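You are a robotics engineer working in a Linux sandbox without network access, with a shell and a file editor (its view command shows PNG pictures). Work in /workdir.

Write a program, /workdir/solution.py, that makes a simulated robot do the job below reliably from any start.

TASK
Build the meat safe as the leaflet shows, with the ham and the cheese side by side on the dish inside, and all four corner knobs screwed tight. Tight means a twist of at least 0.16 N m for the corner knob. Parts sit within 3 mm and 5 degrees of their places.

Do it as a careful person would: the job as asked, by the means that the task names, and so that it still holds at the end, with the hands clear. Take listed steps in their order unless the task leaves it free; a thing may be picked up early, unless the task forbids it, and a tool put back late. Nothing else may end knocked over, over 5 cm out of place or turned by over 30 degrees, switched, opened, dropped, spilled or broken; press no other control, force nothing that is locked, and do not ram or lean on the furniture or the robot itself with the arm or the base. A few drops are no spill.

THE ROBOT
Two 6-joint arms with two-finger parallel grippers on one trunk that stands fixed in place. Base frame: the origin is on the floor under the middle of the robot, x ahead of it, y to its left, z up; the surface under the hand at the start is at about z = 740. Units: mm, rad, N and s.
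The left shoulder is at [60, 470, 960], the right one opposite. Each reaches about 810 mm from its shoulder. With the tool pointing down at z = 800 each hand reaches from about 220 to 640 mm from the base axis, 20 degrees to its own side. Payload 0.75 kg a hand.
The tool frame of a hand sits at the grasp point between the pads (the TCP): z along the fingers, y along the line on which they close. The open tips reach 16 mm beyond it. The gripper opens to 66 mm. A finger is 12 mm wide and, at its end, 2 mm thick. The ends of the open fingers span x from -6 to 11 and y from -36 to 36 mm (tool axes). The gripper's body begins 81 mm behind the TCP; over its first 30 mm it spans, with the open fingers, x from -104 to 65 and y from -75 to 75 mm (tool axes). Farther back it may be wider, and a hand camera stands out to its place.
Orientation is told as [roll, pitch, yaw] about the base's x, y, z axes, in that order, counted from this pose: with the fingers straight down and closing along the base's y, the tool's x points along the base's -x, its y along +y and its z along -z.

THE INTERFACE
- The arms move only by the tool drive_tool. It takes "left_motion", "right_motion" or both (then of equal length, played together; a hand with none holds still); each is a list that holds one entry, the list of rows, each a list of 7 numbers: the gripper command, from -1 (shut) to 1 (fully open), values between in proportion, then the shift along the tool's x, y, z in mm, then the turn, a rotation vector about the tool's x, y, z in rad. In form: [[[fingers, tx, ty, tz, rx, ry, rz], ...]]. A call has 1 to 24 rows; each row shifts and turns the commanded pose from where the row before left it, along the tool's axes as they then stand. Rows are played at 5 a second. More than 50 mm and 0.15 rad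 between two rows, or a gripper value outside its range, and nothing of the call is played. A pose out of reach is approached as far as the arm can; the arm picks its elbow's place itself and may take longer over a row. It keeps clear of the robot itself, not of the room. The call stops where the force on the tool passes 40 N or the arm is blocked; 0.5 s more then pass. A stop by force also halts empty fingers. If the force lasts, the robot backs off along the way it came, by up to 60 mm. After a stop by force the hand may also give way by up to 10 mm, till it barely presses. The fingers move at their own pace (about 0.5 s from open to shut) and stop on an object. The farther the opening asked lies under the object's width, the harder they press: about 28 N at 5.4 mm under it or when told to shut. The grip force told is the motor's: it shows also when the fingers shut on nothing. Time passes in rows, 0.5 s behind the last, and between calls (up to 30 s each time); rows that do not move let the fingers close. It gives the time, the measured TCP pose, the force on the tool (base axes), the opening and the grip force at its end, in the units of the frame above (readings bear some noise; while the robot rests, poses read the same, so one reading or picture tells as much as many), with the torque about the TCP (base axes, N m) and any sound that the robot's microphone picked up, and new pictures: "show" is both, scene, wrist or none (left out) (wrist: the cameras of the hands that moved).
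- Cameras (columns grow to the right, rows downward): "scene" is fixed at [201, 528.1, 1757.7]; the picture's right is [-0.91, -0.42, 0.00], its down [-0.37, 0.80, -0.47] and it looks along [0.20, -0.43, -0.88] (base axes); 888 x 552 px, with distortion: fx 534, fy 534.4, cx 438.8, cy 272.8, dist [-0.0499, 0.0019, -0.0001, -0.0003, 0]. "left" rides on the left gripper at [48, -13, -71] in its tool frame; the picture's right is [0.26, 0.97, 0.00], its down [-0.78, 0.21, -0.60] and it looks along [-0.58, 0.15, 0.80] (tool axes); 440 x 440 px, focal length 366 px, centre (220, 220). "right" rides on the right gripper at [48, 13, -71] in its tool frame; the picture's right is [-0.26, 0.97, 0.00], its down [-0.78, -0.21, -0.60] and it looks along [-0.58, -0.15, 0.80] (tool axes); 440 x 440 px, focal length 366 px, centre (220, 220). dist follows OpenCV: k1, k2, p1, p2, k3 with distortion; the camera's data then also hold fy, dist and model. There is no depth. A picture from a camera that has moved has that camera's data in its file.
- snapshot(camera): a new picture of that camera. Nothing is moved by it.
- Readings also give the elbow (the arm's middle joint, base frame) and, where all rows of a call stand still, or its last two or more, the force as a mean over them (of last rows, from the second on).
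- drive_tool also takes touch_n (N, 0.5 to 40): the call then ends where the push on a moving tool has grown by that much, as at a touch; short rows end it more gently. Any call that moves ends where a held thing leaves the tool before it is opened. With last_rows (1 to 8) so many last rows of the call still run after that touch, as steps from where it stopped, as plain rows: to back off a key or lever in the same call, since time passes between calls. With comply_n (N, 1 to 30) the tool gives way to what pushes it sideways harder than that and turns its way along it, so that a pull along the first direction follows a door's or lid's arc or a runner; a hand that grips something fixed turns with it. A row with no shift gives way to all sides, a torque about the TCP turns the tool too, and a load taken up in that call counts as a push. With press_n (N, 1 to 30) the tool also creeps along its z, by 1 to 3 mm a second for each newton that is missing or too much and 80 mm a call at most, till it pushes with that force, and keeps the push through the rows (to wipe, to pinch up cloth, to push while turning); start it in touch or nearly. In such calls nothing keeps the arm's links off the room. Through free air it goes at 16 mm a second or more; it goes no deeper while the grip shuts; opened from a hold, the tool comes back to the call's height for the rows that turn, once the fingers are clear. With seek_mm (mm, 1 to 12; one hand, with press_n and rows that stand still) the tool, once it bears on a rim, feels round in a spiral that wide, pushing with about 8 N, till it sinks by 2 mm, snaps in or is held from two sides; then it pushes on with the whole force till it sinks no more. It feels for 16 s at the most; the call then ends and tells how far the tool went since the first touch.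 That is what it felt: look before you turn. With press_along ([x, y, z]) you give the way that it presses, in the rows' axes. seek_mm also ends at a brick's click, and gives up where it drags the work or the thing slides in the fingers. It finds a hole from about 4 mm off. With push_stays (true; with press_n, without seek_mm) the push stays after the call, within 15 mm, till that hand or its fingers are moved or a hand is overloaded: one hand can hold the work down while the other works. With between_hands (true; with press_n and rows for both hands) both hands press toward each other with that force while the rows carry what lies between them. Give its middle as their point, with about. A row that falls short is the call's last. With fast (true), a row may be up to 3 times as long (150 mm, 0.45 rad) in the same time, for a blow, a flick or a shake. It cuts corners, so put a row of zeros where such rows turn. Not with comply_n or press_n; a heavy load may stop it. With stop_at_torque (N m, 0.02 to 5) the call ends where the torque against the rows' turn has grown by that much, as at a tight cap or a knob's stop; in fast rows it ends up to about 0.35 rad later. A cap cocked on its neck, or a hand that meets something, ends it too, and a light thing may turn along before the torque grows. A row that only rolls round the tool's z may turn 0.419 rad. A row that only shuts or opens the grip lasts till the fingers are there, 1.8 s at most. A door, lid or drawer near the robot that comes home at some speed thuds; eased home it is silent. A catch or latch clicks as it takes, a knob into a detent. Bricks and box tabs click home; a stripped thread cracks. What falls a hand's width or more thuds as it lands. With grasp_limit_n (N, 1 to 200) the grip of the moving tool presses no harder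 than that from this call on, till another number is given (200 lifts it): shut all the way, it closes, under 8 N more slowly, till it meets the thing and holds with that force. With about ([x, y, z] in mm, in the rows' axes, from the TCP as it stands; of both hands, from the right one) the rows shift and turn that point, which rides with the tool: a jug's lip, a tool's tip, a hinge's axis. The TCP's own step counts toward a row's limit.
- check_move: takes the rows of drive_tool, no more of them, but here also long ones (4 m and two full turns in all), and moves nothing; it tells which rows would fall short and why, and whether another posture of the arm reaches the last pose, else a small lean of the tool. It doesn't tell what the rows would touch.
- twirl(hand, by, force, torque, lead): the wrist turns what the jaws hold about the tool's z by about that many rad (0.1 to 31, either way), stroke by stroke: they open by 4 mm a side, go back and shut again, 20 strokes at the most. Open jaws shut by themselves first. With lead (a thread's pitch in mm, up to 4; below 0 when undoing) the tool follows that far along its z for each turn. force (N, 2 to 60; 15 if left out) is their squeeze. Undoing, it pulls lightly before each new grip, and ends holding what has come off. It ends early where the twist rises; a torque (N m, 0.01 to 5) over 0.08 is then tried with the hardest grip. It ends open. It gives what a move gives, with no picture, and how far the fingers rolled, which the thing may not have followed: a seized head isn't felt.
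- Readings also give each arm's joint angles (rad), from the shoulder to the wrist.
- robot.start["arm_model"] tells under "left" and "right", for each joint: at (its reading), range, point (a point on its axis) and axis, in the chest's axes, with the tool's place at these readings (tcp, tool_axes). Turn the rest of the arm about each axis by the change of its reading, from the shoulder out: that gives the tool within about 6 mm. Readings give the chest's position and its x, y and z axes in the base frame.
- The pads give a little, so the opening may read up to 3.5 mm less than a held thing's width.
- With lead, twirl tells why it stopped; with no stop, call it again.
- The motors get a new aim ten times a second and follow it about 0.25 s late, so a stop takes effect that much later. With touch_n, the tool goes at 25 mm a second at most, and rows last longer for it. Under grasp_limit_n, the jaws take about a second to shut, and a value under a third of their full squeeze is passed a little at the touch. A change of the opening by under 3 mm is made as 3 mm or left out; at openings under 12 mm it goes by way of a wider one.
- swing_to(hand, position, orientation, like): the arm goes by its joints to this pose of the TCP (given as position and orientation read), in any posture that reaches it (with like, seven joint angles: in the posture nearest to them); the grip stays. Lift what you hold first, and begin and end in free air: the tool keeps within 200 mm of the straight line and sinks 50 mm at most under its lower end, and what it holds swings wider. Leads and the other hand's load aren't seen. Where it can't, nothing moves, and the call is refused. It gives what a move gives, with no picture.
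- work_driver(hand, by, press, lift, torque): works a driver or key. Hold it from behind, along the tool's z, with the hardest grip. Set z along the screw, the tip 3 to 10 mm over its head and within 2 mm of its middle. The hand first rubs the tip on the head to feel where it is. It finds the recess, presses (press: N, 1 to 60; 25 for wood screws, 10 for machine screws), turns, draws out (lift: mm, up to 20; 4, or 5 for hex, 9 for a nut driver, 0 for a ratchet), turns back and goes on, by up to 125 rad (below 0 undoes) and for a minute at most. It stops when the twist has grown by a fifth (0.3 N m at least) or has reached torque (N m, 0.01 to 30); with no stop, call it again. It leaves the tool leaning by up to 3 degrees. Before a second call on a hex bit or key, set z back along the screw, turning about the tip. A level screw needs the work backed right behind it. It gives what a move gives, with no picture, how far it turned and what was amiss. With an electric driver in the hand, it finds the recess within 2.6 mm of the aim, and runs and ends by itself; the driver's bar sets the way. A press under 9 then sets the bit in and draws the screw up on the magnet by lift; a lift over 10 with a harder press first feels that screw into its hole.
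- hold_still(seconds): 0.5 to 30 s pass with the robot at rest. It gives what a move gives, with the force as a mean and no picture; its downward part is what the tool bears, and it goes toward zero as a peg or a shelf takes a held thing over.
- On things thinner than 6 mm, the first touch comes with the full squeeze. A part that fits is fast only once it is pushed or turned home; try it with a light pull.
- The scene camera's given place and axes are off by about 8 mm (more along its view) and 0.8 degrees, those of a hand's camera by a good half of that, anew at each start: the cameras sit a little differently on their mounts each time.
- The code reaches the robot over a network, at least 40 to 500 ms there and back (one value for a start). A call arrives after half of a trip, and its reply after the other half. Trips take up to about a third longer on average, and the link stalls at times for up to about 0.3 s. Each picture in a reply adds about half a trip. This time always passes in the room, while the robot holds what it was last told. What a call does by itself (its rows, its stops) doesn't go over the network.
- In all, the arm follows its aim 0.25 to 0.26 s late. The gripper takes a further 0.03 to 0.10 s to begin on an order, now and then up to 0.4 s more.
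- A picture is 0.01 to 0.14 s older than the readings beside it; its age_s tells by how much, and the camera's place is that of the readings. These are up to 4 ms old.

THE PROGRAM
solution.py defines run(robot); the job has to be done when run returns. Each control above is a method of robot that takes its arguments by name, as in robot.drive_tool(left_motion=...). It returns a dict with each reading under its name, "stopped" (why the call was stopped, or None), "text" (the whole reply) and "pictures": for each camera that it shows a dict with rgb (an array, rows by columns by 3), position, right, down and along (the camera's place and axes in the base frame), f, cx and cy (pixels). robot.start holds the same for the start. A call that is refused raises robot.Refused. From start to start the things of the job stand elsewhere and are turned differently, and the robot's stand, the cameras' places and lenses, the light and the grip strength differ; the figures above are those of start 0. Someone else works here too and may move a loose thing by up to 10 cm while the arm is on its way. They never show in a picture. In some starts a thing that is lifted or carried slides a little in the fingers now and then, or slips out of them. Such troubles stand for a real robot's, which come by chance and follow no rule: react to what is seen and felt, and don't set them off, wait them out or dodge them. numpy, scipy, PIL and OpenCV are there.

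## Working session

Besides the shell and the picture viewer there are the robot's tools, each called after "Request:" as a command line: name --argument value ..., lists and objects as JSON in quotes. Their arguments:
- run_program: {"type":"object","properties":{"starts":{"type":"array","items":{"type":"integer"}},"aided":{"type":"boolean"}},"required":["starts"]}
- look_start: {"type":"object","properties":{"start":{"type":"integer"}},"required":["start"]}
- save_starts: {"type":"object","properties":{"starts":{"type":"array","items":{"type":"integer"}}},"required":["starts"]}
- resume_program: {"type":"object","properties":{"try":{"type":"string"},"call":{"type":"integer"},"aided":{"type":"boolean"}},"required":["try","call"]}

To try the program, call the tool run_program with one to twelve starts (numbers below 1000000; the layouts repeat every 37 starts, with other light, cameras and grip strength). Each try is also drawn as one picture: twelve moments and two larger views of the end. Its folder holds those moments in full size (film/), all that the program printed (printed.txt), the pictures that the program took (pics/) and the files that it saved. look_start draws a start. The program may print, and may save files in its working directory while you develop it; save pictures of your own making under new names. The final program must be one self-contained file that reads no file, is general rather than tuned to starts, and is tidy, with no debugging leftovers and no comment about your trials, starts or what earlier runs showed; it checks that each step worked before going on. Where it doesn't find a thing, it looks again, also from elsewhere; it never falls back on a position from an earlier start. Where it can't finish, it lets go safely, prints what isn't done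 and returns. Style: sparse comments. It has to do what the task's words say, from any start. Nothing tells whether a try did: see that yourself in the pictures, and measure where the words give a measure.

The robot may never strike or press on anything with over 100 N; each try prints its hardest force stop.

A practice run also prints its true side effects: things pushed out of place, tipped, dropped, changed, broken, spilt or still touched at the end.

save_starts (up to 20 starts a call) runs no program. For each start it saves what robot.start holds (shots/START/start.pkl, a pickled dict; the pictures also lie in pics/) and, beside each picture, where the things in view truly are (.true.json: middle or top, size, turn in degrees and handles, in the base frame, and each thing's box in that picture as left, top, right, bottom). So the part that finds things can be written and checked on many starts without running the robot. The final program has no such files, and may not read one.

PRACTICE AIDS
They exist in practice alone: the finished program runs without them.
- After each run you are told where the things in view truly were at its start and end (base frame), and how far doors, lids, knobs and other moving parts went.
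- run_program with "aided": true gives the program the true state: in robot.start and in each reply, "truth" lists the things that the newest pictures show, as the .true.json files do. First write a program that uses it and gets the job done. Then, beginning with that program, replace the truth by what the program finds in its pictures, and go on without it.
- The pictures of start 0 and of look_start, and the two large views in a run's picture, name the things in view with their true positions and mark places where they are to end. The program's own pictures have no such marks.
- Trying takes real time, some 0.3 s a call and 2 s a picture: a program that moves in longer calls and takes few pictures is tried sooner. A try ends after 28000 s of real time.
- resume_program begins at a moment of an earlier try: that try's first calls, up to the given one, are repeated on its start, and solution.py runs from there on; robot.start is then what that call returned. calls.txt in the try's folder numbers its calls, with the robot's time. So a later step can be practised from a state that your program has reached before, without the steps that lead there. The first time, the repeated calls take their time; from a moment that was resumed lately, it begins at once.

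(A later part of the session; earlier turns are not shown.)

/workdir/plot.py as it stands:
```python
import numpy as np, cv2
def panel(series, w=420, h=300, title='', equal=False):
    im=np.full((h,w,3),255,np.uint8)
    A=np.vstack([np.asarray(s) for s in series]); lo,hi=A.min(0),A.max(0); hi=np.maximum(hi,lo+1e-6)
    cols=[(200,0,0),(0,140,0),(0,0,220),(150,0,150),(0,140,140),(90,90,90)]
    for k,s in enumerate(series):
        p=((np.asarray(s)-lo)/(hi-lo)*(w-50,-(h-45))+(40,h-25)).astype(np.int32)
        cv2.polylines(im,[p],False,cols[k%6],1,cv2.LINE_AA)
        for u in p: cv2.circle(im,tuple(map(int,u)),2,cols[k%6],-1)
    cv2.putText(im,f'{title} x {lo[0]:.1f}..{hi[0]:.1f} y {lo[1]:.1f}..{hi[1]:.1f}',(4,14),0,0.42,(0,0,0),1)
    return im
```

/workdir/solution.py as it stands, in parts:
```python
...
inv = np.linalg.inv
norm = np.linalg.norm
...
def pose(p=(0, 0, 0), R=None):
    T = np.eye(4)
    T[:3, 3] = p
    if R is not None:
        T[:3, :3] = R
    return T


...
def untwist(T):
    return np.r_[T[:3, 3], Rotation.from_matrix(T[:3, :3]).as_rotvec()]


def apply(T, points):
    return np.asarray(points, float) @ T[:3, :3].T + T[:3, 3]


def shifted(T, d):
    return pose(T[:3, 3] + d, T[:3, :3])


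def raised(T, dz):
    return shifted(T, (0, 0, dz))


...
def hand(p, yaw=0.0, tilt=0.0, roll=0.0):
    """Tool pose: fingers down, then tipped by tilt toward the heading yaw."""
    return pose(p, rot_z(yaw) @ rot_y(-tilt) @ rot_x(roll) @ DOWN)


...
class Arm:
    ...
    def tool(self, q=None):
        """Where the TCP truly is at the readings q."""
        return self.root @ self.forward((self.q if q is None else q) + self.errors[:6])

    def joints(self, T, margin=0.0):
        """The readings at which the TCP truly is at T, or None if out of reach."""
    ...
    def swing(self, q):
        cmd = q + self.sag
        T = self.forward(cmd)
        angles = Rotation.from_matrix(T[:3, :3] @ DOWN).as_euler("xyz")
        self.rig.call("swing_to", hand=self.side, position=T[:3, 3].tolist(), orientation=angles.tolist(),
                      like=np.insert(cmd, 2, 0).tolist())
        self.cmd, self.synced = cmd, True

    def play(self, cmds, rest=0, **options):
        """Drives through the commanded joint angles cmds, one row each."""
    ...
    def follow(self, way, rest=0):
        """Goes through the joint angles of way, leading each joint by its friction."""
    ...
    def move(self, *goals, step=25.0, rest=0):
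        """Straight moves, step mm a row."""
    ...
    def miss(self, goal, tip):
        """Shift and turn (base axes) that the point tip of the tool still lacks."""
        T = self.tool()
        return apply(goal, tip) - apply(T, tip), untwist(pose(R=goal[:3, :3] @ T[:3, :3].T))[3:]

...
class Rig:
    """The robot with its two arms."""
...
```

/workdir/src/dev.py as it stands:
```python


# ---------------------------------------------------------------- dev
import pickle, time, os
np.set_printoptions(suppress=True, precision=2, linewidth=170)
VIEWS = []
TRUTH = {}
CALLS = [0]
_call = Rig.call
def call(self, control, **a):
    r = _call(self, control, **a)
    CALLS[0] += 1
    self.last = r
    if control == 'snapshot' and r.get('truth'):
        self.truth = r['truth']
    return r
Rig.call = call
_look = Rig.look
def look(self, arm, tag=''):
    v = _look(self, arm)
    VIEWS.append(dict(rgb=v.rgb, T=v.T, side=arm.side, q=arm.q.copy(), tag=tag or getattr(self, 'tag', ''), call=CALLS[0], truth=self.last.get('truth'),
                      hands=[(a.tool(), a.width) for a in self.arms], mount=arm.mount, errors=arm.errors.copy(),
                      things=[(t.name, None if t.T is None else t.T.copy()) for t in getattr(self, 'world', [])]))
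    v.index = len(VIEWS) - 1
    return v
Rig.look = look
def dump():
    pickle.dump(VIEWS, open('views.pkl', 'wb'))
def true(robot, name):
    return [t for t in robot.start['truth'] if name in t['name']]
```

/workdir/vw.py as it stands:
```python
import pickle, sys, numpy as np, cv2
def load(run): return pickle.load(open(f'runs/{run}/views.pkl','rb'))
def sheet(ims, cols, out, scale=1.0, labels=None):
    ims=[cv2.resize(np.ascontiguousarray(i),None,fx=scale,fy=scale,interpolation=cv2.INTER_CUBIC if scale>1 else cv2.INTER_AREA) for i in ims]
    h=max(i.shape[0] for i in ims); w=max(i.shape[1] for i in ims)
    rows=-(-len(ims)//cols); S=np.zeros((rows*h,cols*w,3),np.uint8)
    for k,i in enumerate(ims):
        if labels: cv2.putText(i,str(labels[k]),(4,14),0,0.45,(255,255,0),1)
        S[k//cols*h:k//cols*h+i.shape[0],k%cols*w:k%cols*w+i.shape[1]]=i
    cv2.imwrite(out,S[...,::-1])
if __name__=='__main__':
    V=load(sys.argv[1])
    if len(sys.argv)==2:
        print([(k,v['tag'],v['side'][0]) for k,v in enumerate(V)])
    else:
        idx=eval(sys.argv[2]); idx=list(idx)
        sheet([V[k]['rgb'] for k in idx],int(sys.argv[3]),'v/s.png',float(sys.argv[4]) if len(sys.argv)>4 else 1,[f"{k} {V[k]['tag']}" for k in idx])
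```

View /workdir/v/a.png

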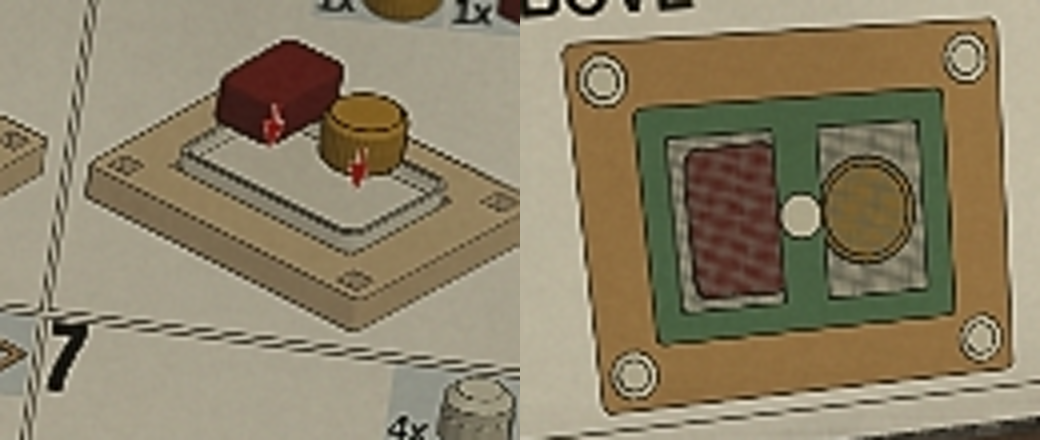

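```bash
cd /workdir
cat > exp2.py <<'EOF'

def run(robot):
    rig = Rig(robot); L, R = rig.arms
    log = []
    b = true(robot, 'base')[0]; bx, by = b['centre'][:2]
    L.swing(L.joints(hand((300, 400, 1040)))); R.swing(R.joints(hand((300, -400, 1040))))
    L.move(hand((bx, by + 50, 1000)), hand((bx, by + 50, 950)))
    c0 = L.q + L.sag
    way = []
    for k, a in enumerate(np.linspace(1.0, 0.0, 12)): way += [c0 + 2 * L.band * a * (-1) ** k] * 2
    L.play(way)
    def go(d, rest=0):
        L.play([c0 + d], rest); log.append((L.cmd.copy(), L.q.copy(), rig.last['clock']))
    d = np.zeros(6); go(d)
    for j, st, n in ((4, 1, 16), (4, -1, 16), (3, 1, 16), (2, 1, 20), (1, 1, 20), (0, 1, 12), (4, 4, 8), (4, -4, 8), (2, 4, 8)):
        for k in range(n):
            d[j] += st * 1e-3; go(d)
    pickle.dump(log, open('log.pkl', 'wb'))
EOF
cat src/[1-5]*.py src/dev.py exp2.py > solution.py
```

```text
(no output)
```

Request:
run_program --starts '[0]' --aided true

```text
start 0: the program ran to its end; ended at 121 s after 129 calls; force stops 0; side effects: none; picture: runs/011_start0/film.png
truly, at the start (base frame, mm): safe base middle [375.0, 69.0, 754.0], turned -88.0 degrees; larder dish middle [608.0, 68.0, 749.0], turned -82.0 degrees; piece of ham middle [635.0, -78.0, 759.0], turned -5.0 degrees; small cheese middle [608.0, -222.0, 758.0], turned -171.0 degrees; corner post middle [359.0, 231.0, 829.0], turned -90.0 degrees; corner post middle [419.0, 231.0, 829.0], turned -180.0 degrees; corner post middle [479.0, 231.0, 829.0], turned -90.0 degrees; corner post middle [539.0, 231.0, 829.0], turned 0.0 degrees; long mesh panel middle [435.0, 438.0, 810.0], turned 2.0 degrees; short mesh panel middle [437.0, 390.0, 810.0], turned 2.0 degrees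; long mesh panel middle [439.0, 342.0, 810.0], turned 2.0 degrees; short mesh panel middle [441.0, 294.0, 810.0], turned 2.0 degrees; top frame middle [383.0, -214.0, 746.0], turned -98.0 degrees; mesh lid middle [621.0, -412.0, 759.0], turned 39.0 degrees; corner knob middle [346.0, -374.0, 750.0], turned 147.0 degrees; corner knob middle [277.0, -401.0, 750.0], turned -40.0 degrees
truly, at the end (base frame, mm): safe base middle [375.0, 69.0, 754.0], turned -88.0 degrees; larder dish middle [608.0, 68.0, 749.0], turned -82.0 degrees; piece of ham middle [635.0, -78.0, 759.0], turned -5.0 degrees; small cheese middle [608.0, -222.0, 758.0], turned -171.0 degrees; corner post middle [359.0, 231.0, 829.0], turned -90.0 degrees; corner post middle [419.0, 231.0, 829.0], turned -180.0 degrees; corner post middle [479.0, 231.0, 829.0], turned -90.0 degrees; corner post middle [539.0, 231.0, 829.0], turned 0.0 degrees; long mesh panel middle [435.0, 438.0, 810.0], turned 2.0 degrees; short mesh panel middle [437.0, 390.0, 810.0], turned 2.0 degrees; long mesh panel middle [439.0, 342.0, 810.0], turned 2.0 degrees; short mesh panel middle [441.0, 294.0, 810.0], turned 2.0 degrees; top frame middle [383.0, -214.0, 746.0], turned -98.0 degrees; mesh lid middle [621.0, -412.0, 759.0], turned 39.0 degrees; corner knob middle [346.0, -374.0, 750.0], turned 147.0 degrees; corner knob middle [277.0, -401.0, 750.0], turned -40.0 degrees
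```

```bash
cd /workdir && python3 - <<'EOF'
import pickle,numpy as np,glob
from plot import panel
from vw import sheet
L=pickle.load(open(sorted(glob.glob('runs/*/log.pkl'))[-1],'rb'))
c=np.array([l[0] for l in L]);q=np.array([l[1] for l in L])
c=(c-c[0])*1e3;q=(q-q[0])*1e3; n=np.arange(len(c))
sheet([panel([np.c_[n,c[:,j]],np.c_[n,q[:,j]]],w=620,h=300,title=f'q{j}') for j in range(6)],3,'v/a.png')
EOF
```

```text
(no output)
```

View /workdir/v/a.png

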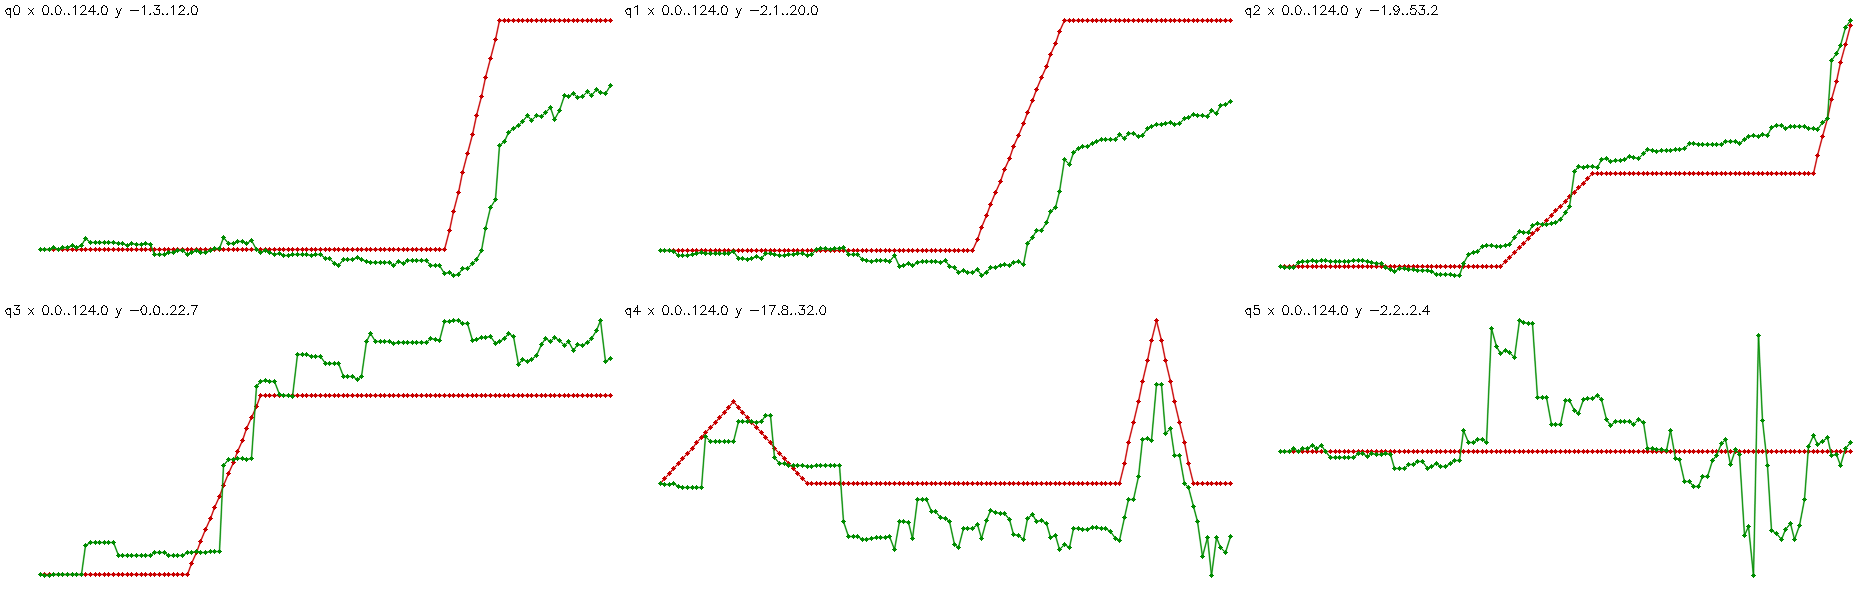

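```bash
cd /workdir && cat > exp2.py <<'EOF'

def run(robot):
    rig = Rig(robot); L, R = rig.arms
    log = []
    b = true(robot, 'base')[0]; bx, by = b['centre'][:2]
    L.swing(L.joints(hand((300, 400, 1040)))); R.swing(R.joints(hand((300, -400, 1040))))
    L.move(hand((bx, by + 50, 1000)), hand((bx, by + 50, 950)))
    q0 = L.q.copy()
    def go(d, rest=0):
        L.swing(q0 + d); log.append((L.cmd.copy(), L.q.copy(), rig.last['clock']))
    d = np.zeros(6); go(d); print(rig.last['text'])
    for k in range(3): go(d)
    for j, st, n in ((4, 1, 12), (4, -1, 12), (3, 1, 12), (2, 1.5, 14), (1, 1.5, 14), (0, 1, 10), (4, 4, 4), (4, -4, 4), (2, 4, 6)):
        for k in range(n):
            d[j] += st * 1e-3; go(d)
    for k in range(4):
        L.play([], 1); log.append((L.cmd.copy(), L.q.copy(), rig.last['clock']))
    pickle.dump(log, open('log.pkl', 'wb'))
EOF
cat src/[1-5]*.py src/dev.py exp2.py > solution.py; cat > pl1.py <<'EOF'
import pickle,numpy as np,glob
from plot import panel
from vw import sheet
L=pickle.load(open(sorted(glob.glob('runs/*/log.pkl'))[-1],'rb'))
c=np.array([l[0] for l in L]);q=np.array([l[1] for l in L]); print(np.diff([l[2] for l in L])[:12], (c[0]-q[0])*1e3)
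c=(c-c[0])*1e3;q=(q-q[0])*1e3; n=np.arange(len(c))
sheet([panel([np.c_[n,c[:,j]],np.c_[n,q[:,j]]],w=560,h=260,title=f'q{j}') for j in range(6)],3,'v/a.png')
EOF
```

```text
(no output)
```

Request:
run_program --starts '[0]' --aided true

```text
start 0: the program ran to its end; ended at 91 s after 99 calls; force stops 0; side effects: none; picture: runs/012_start0/film.png
truly, at the start (base frame, mm): safe base middle [375.0, 69.0, 754.0], turned -88.0 degrees; larder dish middle [608.0, 68.0, 749.0], turned -82.0 degrees; piece of ham middle [635.0, -78.0, 759.0], turned -5.0 degrees; small cheese middle [608.0, -222.0, 758.0], turned -171.0 degrees; corner post middle [359.0, 231.0, 829.0], turned -90.0 degrees; corner post middle [419.0, 231.0, 829.0], turned -180.0 degrees; corner post middle [479.0, 231.0, 829.0], turned -90.0 degrees; corner post middle [539.0, 231.0, 829.0], turned 0.0 degrees; long mesh panel middle [435.0, 438.0, 810.0], turned 2.0 degrees; short mesh panel middle [437.0, 390.0, 810.0], turned 2.0 degrees; long mesh panel middle [439.0, 342.0, 810.0], turned 2.0 degrees; short mesh panel middle [441.0, 294.0, 810.0], turned 2.0 degrees; top frame middle [383.0, -214.0, 746.0], turned -98.0 degrees; mesh lid middle [621.0, -412.0, 759.0], turned 39.0 degrees; corner knob middle [346.0, -374.0, 750.0], turned 147.0 degrees; corner knob middle [277.0, -401.0, 750.0], turned -40.0 degrees
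truly, at the end (base frame, mm): safe base middle [375.0, 69.0, 754.0], turned -88.0 degrees; larder dish middle [608.0, 68.0, 749.0], turned -82.0 degrees; piece of ham middle [635.0, -78.0, 759.0], turned -5.0 degrees; small cheese middle [608.0, -222.0, 758.0], turned -171.0 degrees; corner post middle [359.0, 231.0, 829.0], turned -90.0 degrees; corner post middle [419.0, 231.0, 829.0], turned -180.0 degrees; corner post middle [479.0, 231.0, 829.0], turned -90.0 degrees; corner post middle [539.0, 231.0, 829.0], turned 0.0 degrees; long mesh panel middle [435.0, 438.0, 810.0], turned 2.0 degrees; short mesh panel middle [437.0, 390.0, 810.0], turned 2.0 degrees; long mesh panel middle [439.0, 342.0, 810.0], turned 2.0 degrees; short mesh panel middle [441.0, 294.0, 810.0], turned 2.0 degrees; top frame middle [383.0, -214.0, 746.0], turned -98.0 degrees; mesh lid middle [621.0, -412.0, 759.0], turned 39.0 degrees; corner knob middle [346.0, -374.0, 750.0], turned 147.0 degrees; corner knob middle [277.0, -401.0, 750.0], turned -40.0 degrees
clock: 7.7
left_position: [375.4, 119.4, 949.5]
left_orientation: [0.009, 0.002, 0.002]
left_wrist_force: [-0.6, 1.2, -0.1]
left_moment: [-0.05, -0.01, -0.02]
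left_grip_width: 65.9
left_gripper_force: 0.1
left_joint angles: [0.84, 0.428, 0.0, 1.34, -0.003, 1.381, 0.843]
left_elbow: [178.9, 337.0, 1208.1]
right_position: [300.0, -398.7, 1043.3]
right_orientation: [0.002, -0.005, 0.0]
right_wrist_force: [1.8, 1.2, 1.0]
right_moment: [0.01, 0.03, -0.07]
right_grip_width: 65.9
right_gripper_force: 0.0
right_joint angles: [0.288, -0.36, 0.0, 1.993, 0.0, 1.504, 0.288]
right_elbow: [12.1, -484.0, 1262.0]
chest position: [0.1, 0.1, 960.0]
chest axes: [[1.0, 0.0, 0.0], [0.0, 1.0, 0.0], [0.0, 0.0, 1.0]]
```

```bash
cd /workdir && python3 pl1.py
```

```text
[0.8 0.9 0.9 0.9 0.8 0.9 0.9 0.9 0.8 0.9 0.9 0.9] [ -0.25034785 -19.03147201 -11.52356813  -0.14799298   1.78030537
  -0.74539813]
```

View /workdir/v/a.png

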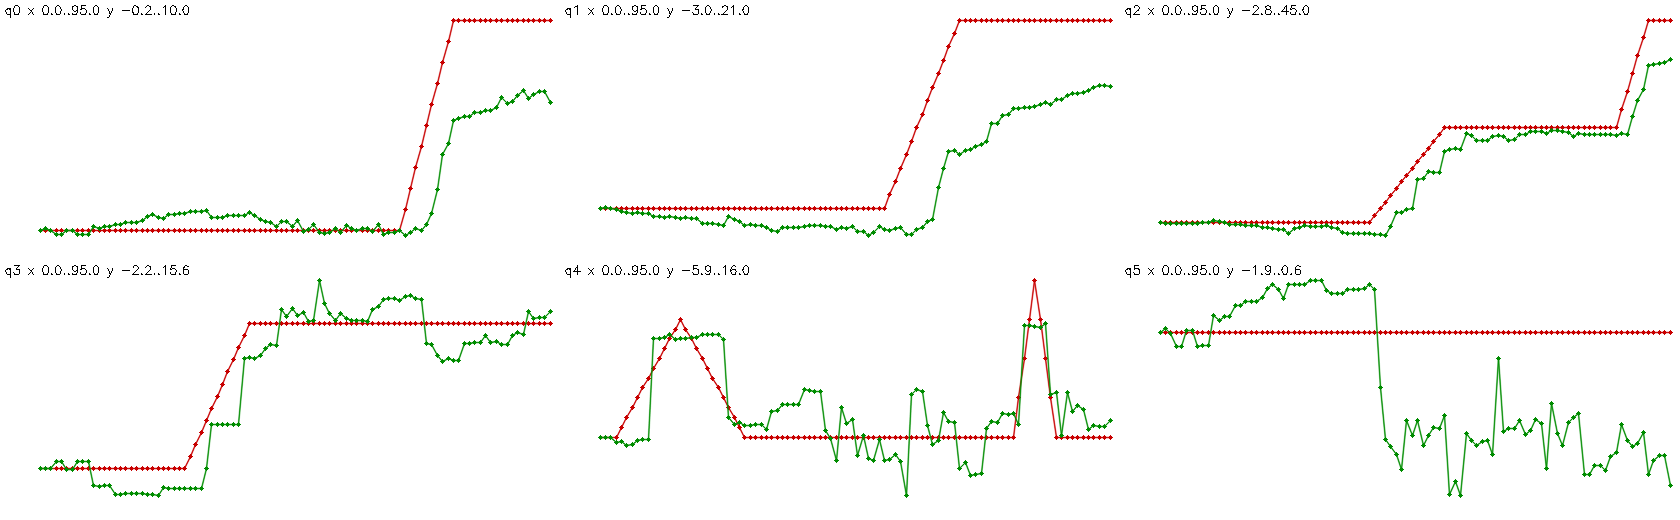

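```bash
cd /workdir && cat > exp2.py <<'EOF'

def jac(arm, tip):
    T = arm.tool(); J = []
    for e in np.eye(6):
        U = arm.tool(arm.q + 1e-5 * e)
        J.append(np.r_[apply(U, tip) - apply(T, tip), untwist(pose(R=U[:3, :3] @ T[:3, :3].T))[3:]] / 1e-5)
    return np.array(J).T

def step(arm, goal, nxt, tip, mode):
    qa, qb = arm.joints(goal), arm.joints(nxt)
    shift, turn = arm.miss(goal, tip)
    J = jac(arm, tip)
    lead = arm.cmd - arm.q - arm.sag
    if mode == 'A':
        arm.follow([qb]); return
    if mode == 'B':
        arm.play([arm.cmd + qb - qa + 0.7 * (qa - arm.q)]); return
    W = np.diag([1, 1, 0.3, 40, 40, 60.])
    cost = {'C': np.array([700, 400, 300, 100, 100, 30.]), 'D': np.array([100, 100, 100, 100, 100, 30.]), 'E': np.array([300, 250, 200, 150, 150, 30.])}[mode]
    A = W @ J
    d = np.linalg.solve(A.T @ A + np.diag(cost ** 2), A.T @ W @ np.r_[shift, turn]) * 0.8
    move = qb - qa + d
    if mode != 'C':
        way = np.sign(move); slack = np.maximum(0.6 * arm.band - way * lead, 0)
        move = move + way * np.minimum(slack, 3 * np.abs(move))
    arm.play([arm.cmd + move])

def run(robot):
    rig = Rig(robot); L, R = rig.arms
    log = {}
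    b = true(robot, 'base')[0]; bx, by = b['centre'][:2]
    L.swing(L.joints(hand((300, 400, 1040)))); R.swing(R.joints(hand((300, -400, 1040))))
    L.move(hand((bx, by + 50, 1000)))
    rng = np.random.default_rng(0)
    for trial in range(9):
        p = np.array([bx + rng.uniform(-60, 40), by + rng.uniform(-20, 80), 950]); tilt = rng.uniform(0.1, 0.45); yaw = rng.choice([0, -1.57])
        G = hand(p, yaw, tilt); tip = apply(inv(G), p - (0, 0, 125))
        for mode in 'ABCDE':
            off = np.r_[rng.normal(0, 1.0, 2), 0]
            L.move(shifted(G, (rng.uniform(-30, 30), rng.uniform(-30, 30), 50)), shifted(raised(G, 21), off), step=15)
            hs = [21, 18, 15, 12, 9, 6, 3, 0]; e = []
            for h0, h1 in zip(hs, hs[1:]):
                step(L, raised(G, h0), raised(G, h1), tip, mode); e.append(np.r_[L.miss(raised(G, h1), tip)])
            log.setdefault(mode, []).append(e)
    for m, e in log.items():
        e = np.array(e); print(m, 'lateral', np.sqrt((e[:, :, :2] ** 2).sum(2).mean(0)), 'max', norm(e[:, -2:, :2], axis=2).max().round(2), 'z', np.sqrt((e[:, -1, 2] ** 2).mean()).round(2), 'ang', np.sqrt((e[:, -1, 3:] ** 2).mean(0)) * 1000)
    print(L.sag * 1000, L.band * 1000)
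    pickle.dump(log, open('log.pkl', 'wb'))
EOF
cat src/[1-5]*.py src/dev.py exp2.py > solution.py
```

```text
(no output)
```

Request:
run_program --starts '[0,17]' --aided true

```text
start 0: the program ran to its end; ended at 388 s after 363 calls; force stops 0; side effects: none; picture: runs/013_start0/film.png
truly, at the start (base frame, mm): safe base middle [375.0, 69.0, 754.0], turned -88.0 degrees; larder dish middle [608.0, 68.0, 749.0], turned -82.0 degrees; piece of ham middle [635.0, -78.0, 759.0], turned -5.0 degrees; small cheese middle [608.0, -222.0, 758.0], turned -171.0 degrees; corner post middle [359.0, 231.0, 829.0], turned -90.0 degrees; corner post middle [419.0, 231.0, 829.0], turned -180.0 degrees; corner post middle [479.0, 231.0, 829.0], turned -90.0 degrees; corner post middle [539.0, 231.0, 829.0], turned 0.0 degrees; long mesh panel middle [435.0, 438.0, 810.0], turned 2.0 degrees; short mesh panel middle [437.0, 390.0, 810.0], turned 2.0 degrees; long mesh panel middle [439.0, 342.0, 810.0], turned 2.0 degrees; short mesh panel middle [441.0, 294.0, 810.0], turned 2.0 degrees; top frame middle [383.0, -214.0, 746.0], turned -98.0 degrees; mesh lid middle [621.0, -412.0, 759.0], turned 39.0 degrees; corner knob middle [346.0, -374.0, 750.0], turned 147.0 degrees; corner knob middle [277.0, -401.0, 750.0], turned -40.0 degrees
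truly, at the end (base frame, mm): safe base middle [375.0, 69.0, 754.0], turned -88.0 degrees; larder dish middle [608.0, 68.0, 749.0], turned -82.0 degrees; piece of ham middle [635.0, -78.0, 759.0], turned -5.0 degrees; small cheese middle [608.0, -222.0, 758.0], turned -171.0 degrees; corner post middle [359.0, 231.0, 829.0], turned -90.0 degrees; corner post middle [419.0, 231.0, 829.0], turned -180.0 degrees; corner post middle [479.0, 231.0, 829.0], turned -90.0 degrees; corner post middle [539.0, 231.0, 829.0], turned 0.0 degrees; long mesh panel middle [435.0, 438.0, 810.0], turned 2.0 degrees; short mesh panel middle [437.0, 390.0, 810.0], turned 2.0 degrees; long mesh panel middle [439.0, 342.0, 810.0], turned 2.0 degrees; short mesh panel middle [441.0, 294.0, 810.0], turned 2.0 degrees; top frame middle [383.0, -214.0, 746.0], turned -98.0 degrees; mesh lid middle [621.0, -412.0, 759.0], turned 39.0 degrees; corner knob middle [346.0, -374.0, 750.0], turned 147.0 degrees; corner knob middle [277.0, -401.0, 750.0], turned -40.0 degrees
A lateral [1.63 1.22 1.16 0.45 0.76 0.76 0.94] max 1.33 z 1.13 ang [2.25 2.42 2.37]
B lateral [3.31 2.9  1.98 1.49 1.32 1.26 1.17] max 2.22 z 1.46 ang [3.69 2.1  3.  ]
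C lateral [1.94 1.59 1.24 0.95 0.91 1.05 1.07] max 2.06 z 4.73 ang [10.04  6.73  4.36]
D lateral [1.17 1.27 1.2  1.35 1.17 1.37 1.19] max 2.38 z 1.5 ang [5.77 5.36 4.44]
E lateral [1.59 1.13 1.27 1.05 0.89 0.81 1.14] max 1.57 z 1.07 ang [5.69 4.44 3.62]
[ -1.26 -19.91  -9.69   0.85  -1.11  -2.74] [ 4.9  12.99 10.23  3.76  3.51  4.75]

start 17: the program ran to its end; ended at 376 s after 363 calls; force stops 0; side effects: none; picture: runs/013_start17/film.png
truly, at the start (base frame, mm): safe base middle [431.0, 105.0, 754.0], turned -83.0 degrees; larder dish middle [629.0, 106.0, 749.0], turned -87.0 degrees; piece of ham middle [662.0, -39.0, 759.0], turned 16.0 degrees; small cheese middle [571.0, -80.0, 758.0], turned -86.0 degrees; corner post middle [455.0, 300.0, 829.0], turned -87.0 degrees; corner post middle [515.0, 303.0, 829.0], turned -177.0 degrees; corner post middle [575.0, 306.0, 829.0], turned -87.0 degrees; corner post middle [635.0, 309.0, 829.0], turned 3.0 degrees; long mesh panel middle [491.0, 538.0, 810.0], turned -4.0 degrees; short mesh panel middle [488.0, 490.0, 810.0], turned -4.0 degrees; long mesh panel middle [484.0, 442.0, 810.0], turned -4.0 degrees; short mesh panel middle [480.0, 394.0, 810.0], turned -4.0 degrees; top frame middle [422.0, -167.0, 746.0], turned -96.0 degrees; mesh lid middle [708.0, -283.0, 759.0], turned -110.0 degrees; corner knob middle [440.0, -382.0, 750.0], turned 160.0 degrees; corner knob middle [411.0, -457.0, 750.0], turned -32.0 degrees
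truly, at the end (base frame, mm): safe base middle [431.0, 105.0, 754.0], turned -83.0 degrees; larder dish middle [629.0, 106.0, 749.0], turned -87.0 degrees; piece of ham middle [662.0, -39.0, 759.0], turned 16.0 degrees; small cheese middle [571.0, -80.0, 758.0], turned -86.0 degrees; corner post middle [455.0, 300.0, 829.0], turned -87.0 degrees; corner post middle [515.0, 303.0, 829.0], turned -177.0 degrees; corner post middle [575.0, 306.0, 829.0], turned -87.0 degrees; corner post middle [635.0, 309.0, 829.0], turned 3.0 degrees; long mesh panel middle [491.0, 538.0, 810.0], turned -4.0 degrees; short mesh panel middle [488.0, 490.0, 810.0], turned -4.0 degrees; long mesh panel middle [484.0, 442.0, 810.0], turned -4.0 degrees; short mesh panel middle [480.0, 394.0, 810.0], turned -4.0 degrees; top frame middle [422.0, -167.0, 746.0], turned -96.0 degrees; mesh lid middle [708.0, -283.0, 759.0], turned -110.0 degrees; corner knob middle [440.0, -382.0, 750.0], turned 160.0 degrees; corner knob middle [411.0, -457.0, 750.0], turned -32.0 degrees
A lateral [1.12 1.03 1.02 1.07 1.11 1.17 1.11] max 2.19 z 0.68 ang [2.43 2.   2.52]
B lateral [2.03 3.23 2.01 1.68 1.45 1.03 1.89] max 4.09 z 2.44 ang [4.47 4.78 4.26]
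C lateral [1.35 1.06 1.42 1.91 1.32 0.89 1.13] max 1.65 z 4.77 ang [8.44 9.47 3.61]
D lateral [2.03 1.45 1.26 0.86 1.09 1.21 1.19] max 1.95 z 1.5 ang [4.36 5.19 3.62]
E lateral [2.21 1.46 1.39 0.94 0.78 1.07 0.97] max 1.72 z 1.41 ang [4.78 5.57 5.55]
[  0.76 -20.73  -5.84   1.1   -4.94   0.7 ] [ 3.63 12.53  9.65  2.48  4.64  5.29]
```

```bash
cd /workdir && cat > exp2.py <<'EOF'

def run(robot):
    rig = Rig(robot); L, R = rig.arms
    log = []
    L.swing(L.joints(hand((300, 400, 1040)))); R.swing(R.joints(hand((300, -400, 1040))))
    L.move(hand((375, 120, 1000)), hand((375, 120, 950)))
    c0 = L.q + L.sag
    way = []
    for k, a in enumerate(np.linspace(1.0, 0.0, 12)): way += [c0 + 2 * L.band * a * (-1) ** k] * 2
    L.play(way)
    e5 = np.eye(6)[5]
    def go(d, rest=0):
        L.play([c0 + d + 0.06 * e5, c0 + d], rest); log.append((L.cmd.copy(), L.q.copy(), rig.last['clock']))
    d = np.zeros(6); go(d); go(d)
    for j, st, n in ((4, 1, 14), (4, -1, 14), (3, 1, 12), (2, 1, 18), (1, 1, 18), (0, 1, 12), (4, 4, 4), (4, -4, 4), (2, 4, 6)):
        for k in range(n):
            d[j] += st * 1e-3; go(d)
    pickle.dump(log, open('log.pkl', 'wb'))
EOF
cat src/[1-5]*.py src/dev.py exp2.py > solution.py
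```

```text
(no output)
```

Request:
run_program --starts '[0]' --aided true

```text
start 0: the program ran to its end; ended at 126 s after 108 calls; force stops 0; side effects: none; picture: runs/014_start0/film.png
truly, at the start (base frame, mm): safe base middle [375.0, 69.0, 754.0], turned -88.0 degrees; larder dish middle [608.0, 68.0, 749.0], turned -82.0 degrees; piece of ham middle [635.0, -78.0, 759.0], turned -5.0 degrees; small cheese middle [608.0, -222.0, 758.0], turned -171.0 degrees; corner post middle [359.0, 231.0, 829.0], turned -90.0 degrees; corner post middle [419.0, 231.0, 829.0], turned -180.0 degrees; corner post middle [479.0, 231.0, 829.0], turned -90.0 degrees; corner post middle [539.0, 231.0, 829.0], turned 0.0 degrees; long mesh panel middle [435.0, 438.0, 810.0], turned 2.0 degrees; short mesh panel middle [437.0, 390.0, 810.0], turned 2.0 degrees; long mesh panel middle [439.0, 342.0, 810.0], turned 2.0 degrees; short mesh panel middle [441.0, 294.0, 810.0], turned 2.0 degrees; top frame middle [383.0, -214.0, 746.0], turned -98.0 degrees; mesh lid middle [621.0, -412.0, 759.0], turned 39.0 degrees; corner knob middle [346.0, -374.0, 750.0], turned 147.0 degrees; corner knob middle [277.0, -401.0, 750.0], turned -40.0 degrees
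truly, at the end (base frame, mm): safe base middle [375.0, 69.0, 754.0], turned -88.0 degrees; larder dish middle [608.0, 68.0, 749.0], turned -82.0 degrees; piece of ham middle [635.0, -78.0, 759.0], turned -5.0 degrees; small cheese middle [608.0, -222.0, 758.0], turned -171.0 degrees; corner post middle [359.0, 231.0, 829.0], turned -90.0 degrees; corner post middle [419.0, 231.0, 829.0], turned -180.0 degrees; corner post middle [479.0, 231.0, 829.0], turned -90.0 degrees; corner post middle [539.0, 231.0, 829.0], turned 0.0 degrees; long mesh panel middle [435.0, 438.0, 810.0], turned 2.0 degrees; short mesh panel middle [437.0, 390.0, 810.0], turned 2.0 degrees; long mesh panel middle [439.0, 342.0, 810.0], turned 2.0 degrees; short mesh panel middle [441.0, 294.0, 810.0], turned 2.0 degrees; top frame middle [383.0, -214.0, 746.0], turned -98.0 degrees; mesh lid middle [621.0, -412.0, 759.0], turned 39.0 degrees; corner knob middle [346.0, -374.0, 750.0], turned 147.0 degrees; corner knob middle [277.0, -401.0, 750.0], turned -40.0 degrees
```

```bash
cd /workdir && python3 pl1.py
```

```text
[1.1 1.1 1.  1.1 1.2 1.1 1.1 1.3 1.1 1.1 1.  1.1] [  0.83394986 -19.58495208  -4.68944343  -1.74907009   2.09841415
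  -6.48908497]
```

View /workdir/v/a.png

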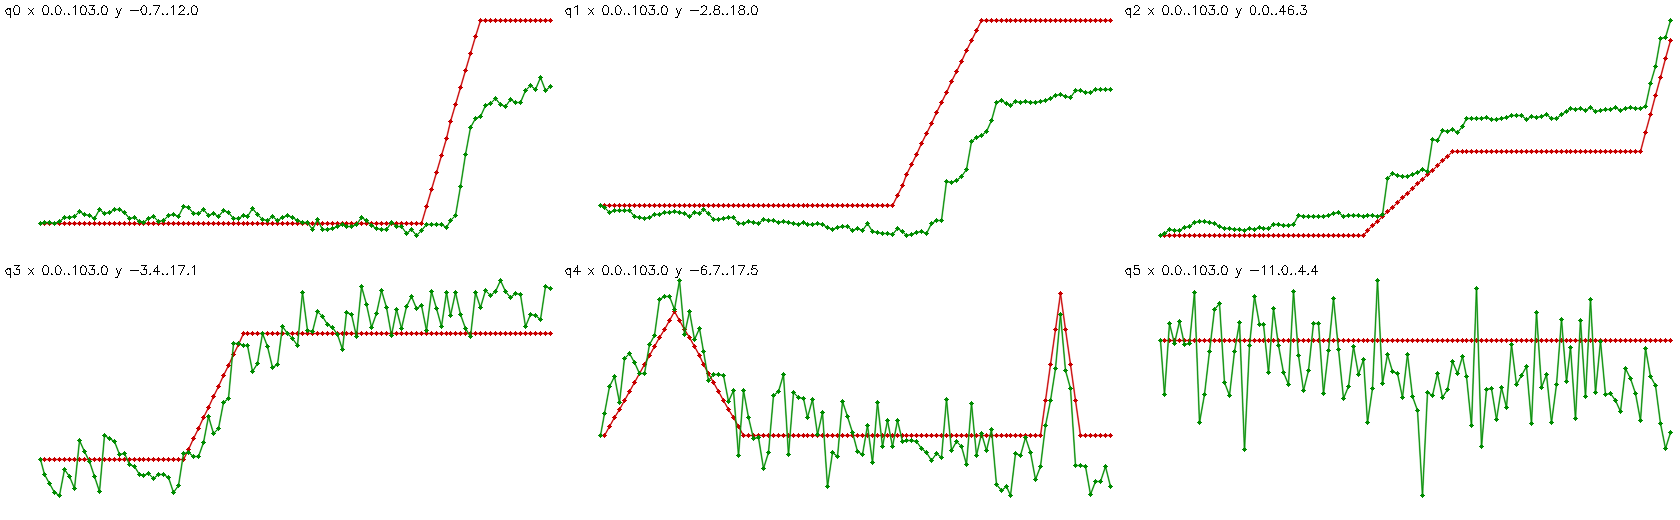

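```bash
cd /workdir; ls; ls src runs; wc -l src/*
```

```text
c1.py
c2.py
cal1.pkl
cal1.py
cal2.py
cal3.py
cal4.py
ev.py
exp1.py
exp2.py
exp3.py
fr1.py
kin0.py
lay.py
lib0.py
m1.py
m2.py
m3.py
m4.py
m5.py
montage.py
off.py
pics
pl1.py
plot.py
runs
shots
solution.py
src
start0
v
vw.py
runs:
003_start1
004_start0
005_start1
005_start3
006_start0
006_start6
007_start0
008_start0
009_start0
010_start12
011_start0
012_start0
013_start0
013_start17
014_start0

src:
10_math.py
20_arm.py
30_vision.py
40_parts.py
50_calib.py
dev.py
   92 src/10_math.py
  207 src/20_arm.py
  305 src/30_vision.py
  116 src/40_parts.py
   59 src/50_calib.py
   30 src/dev.py
  809 total
```

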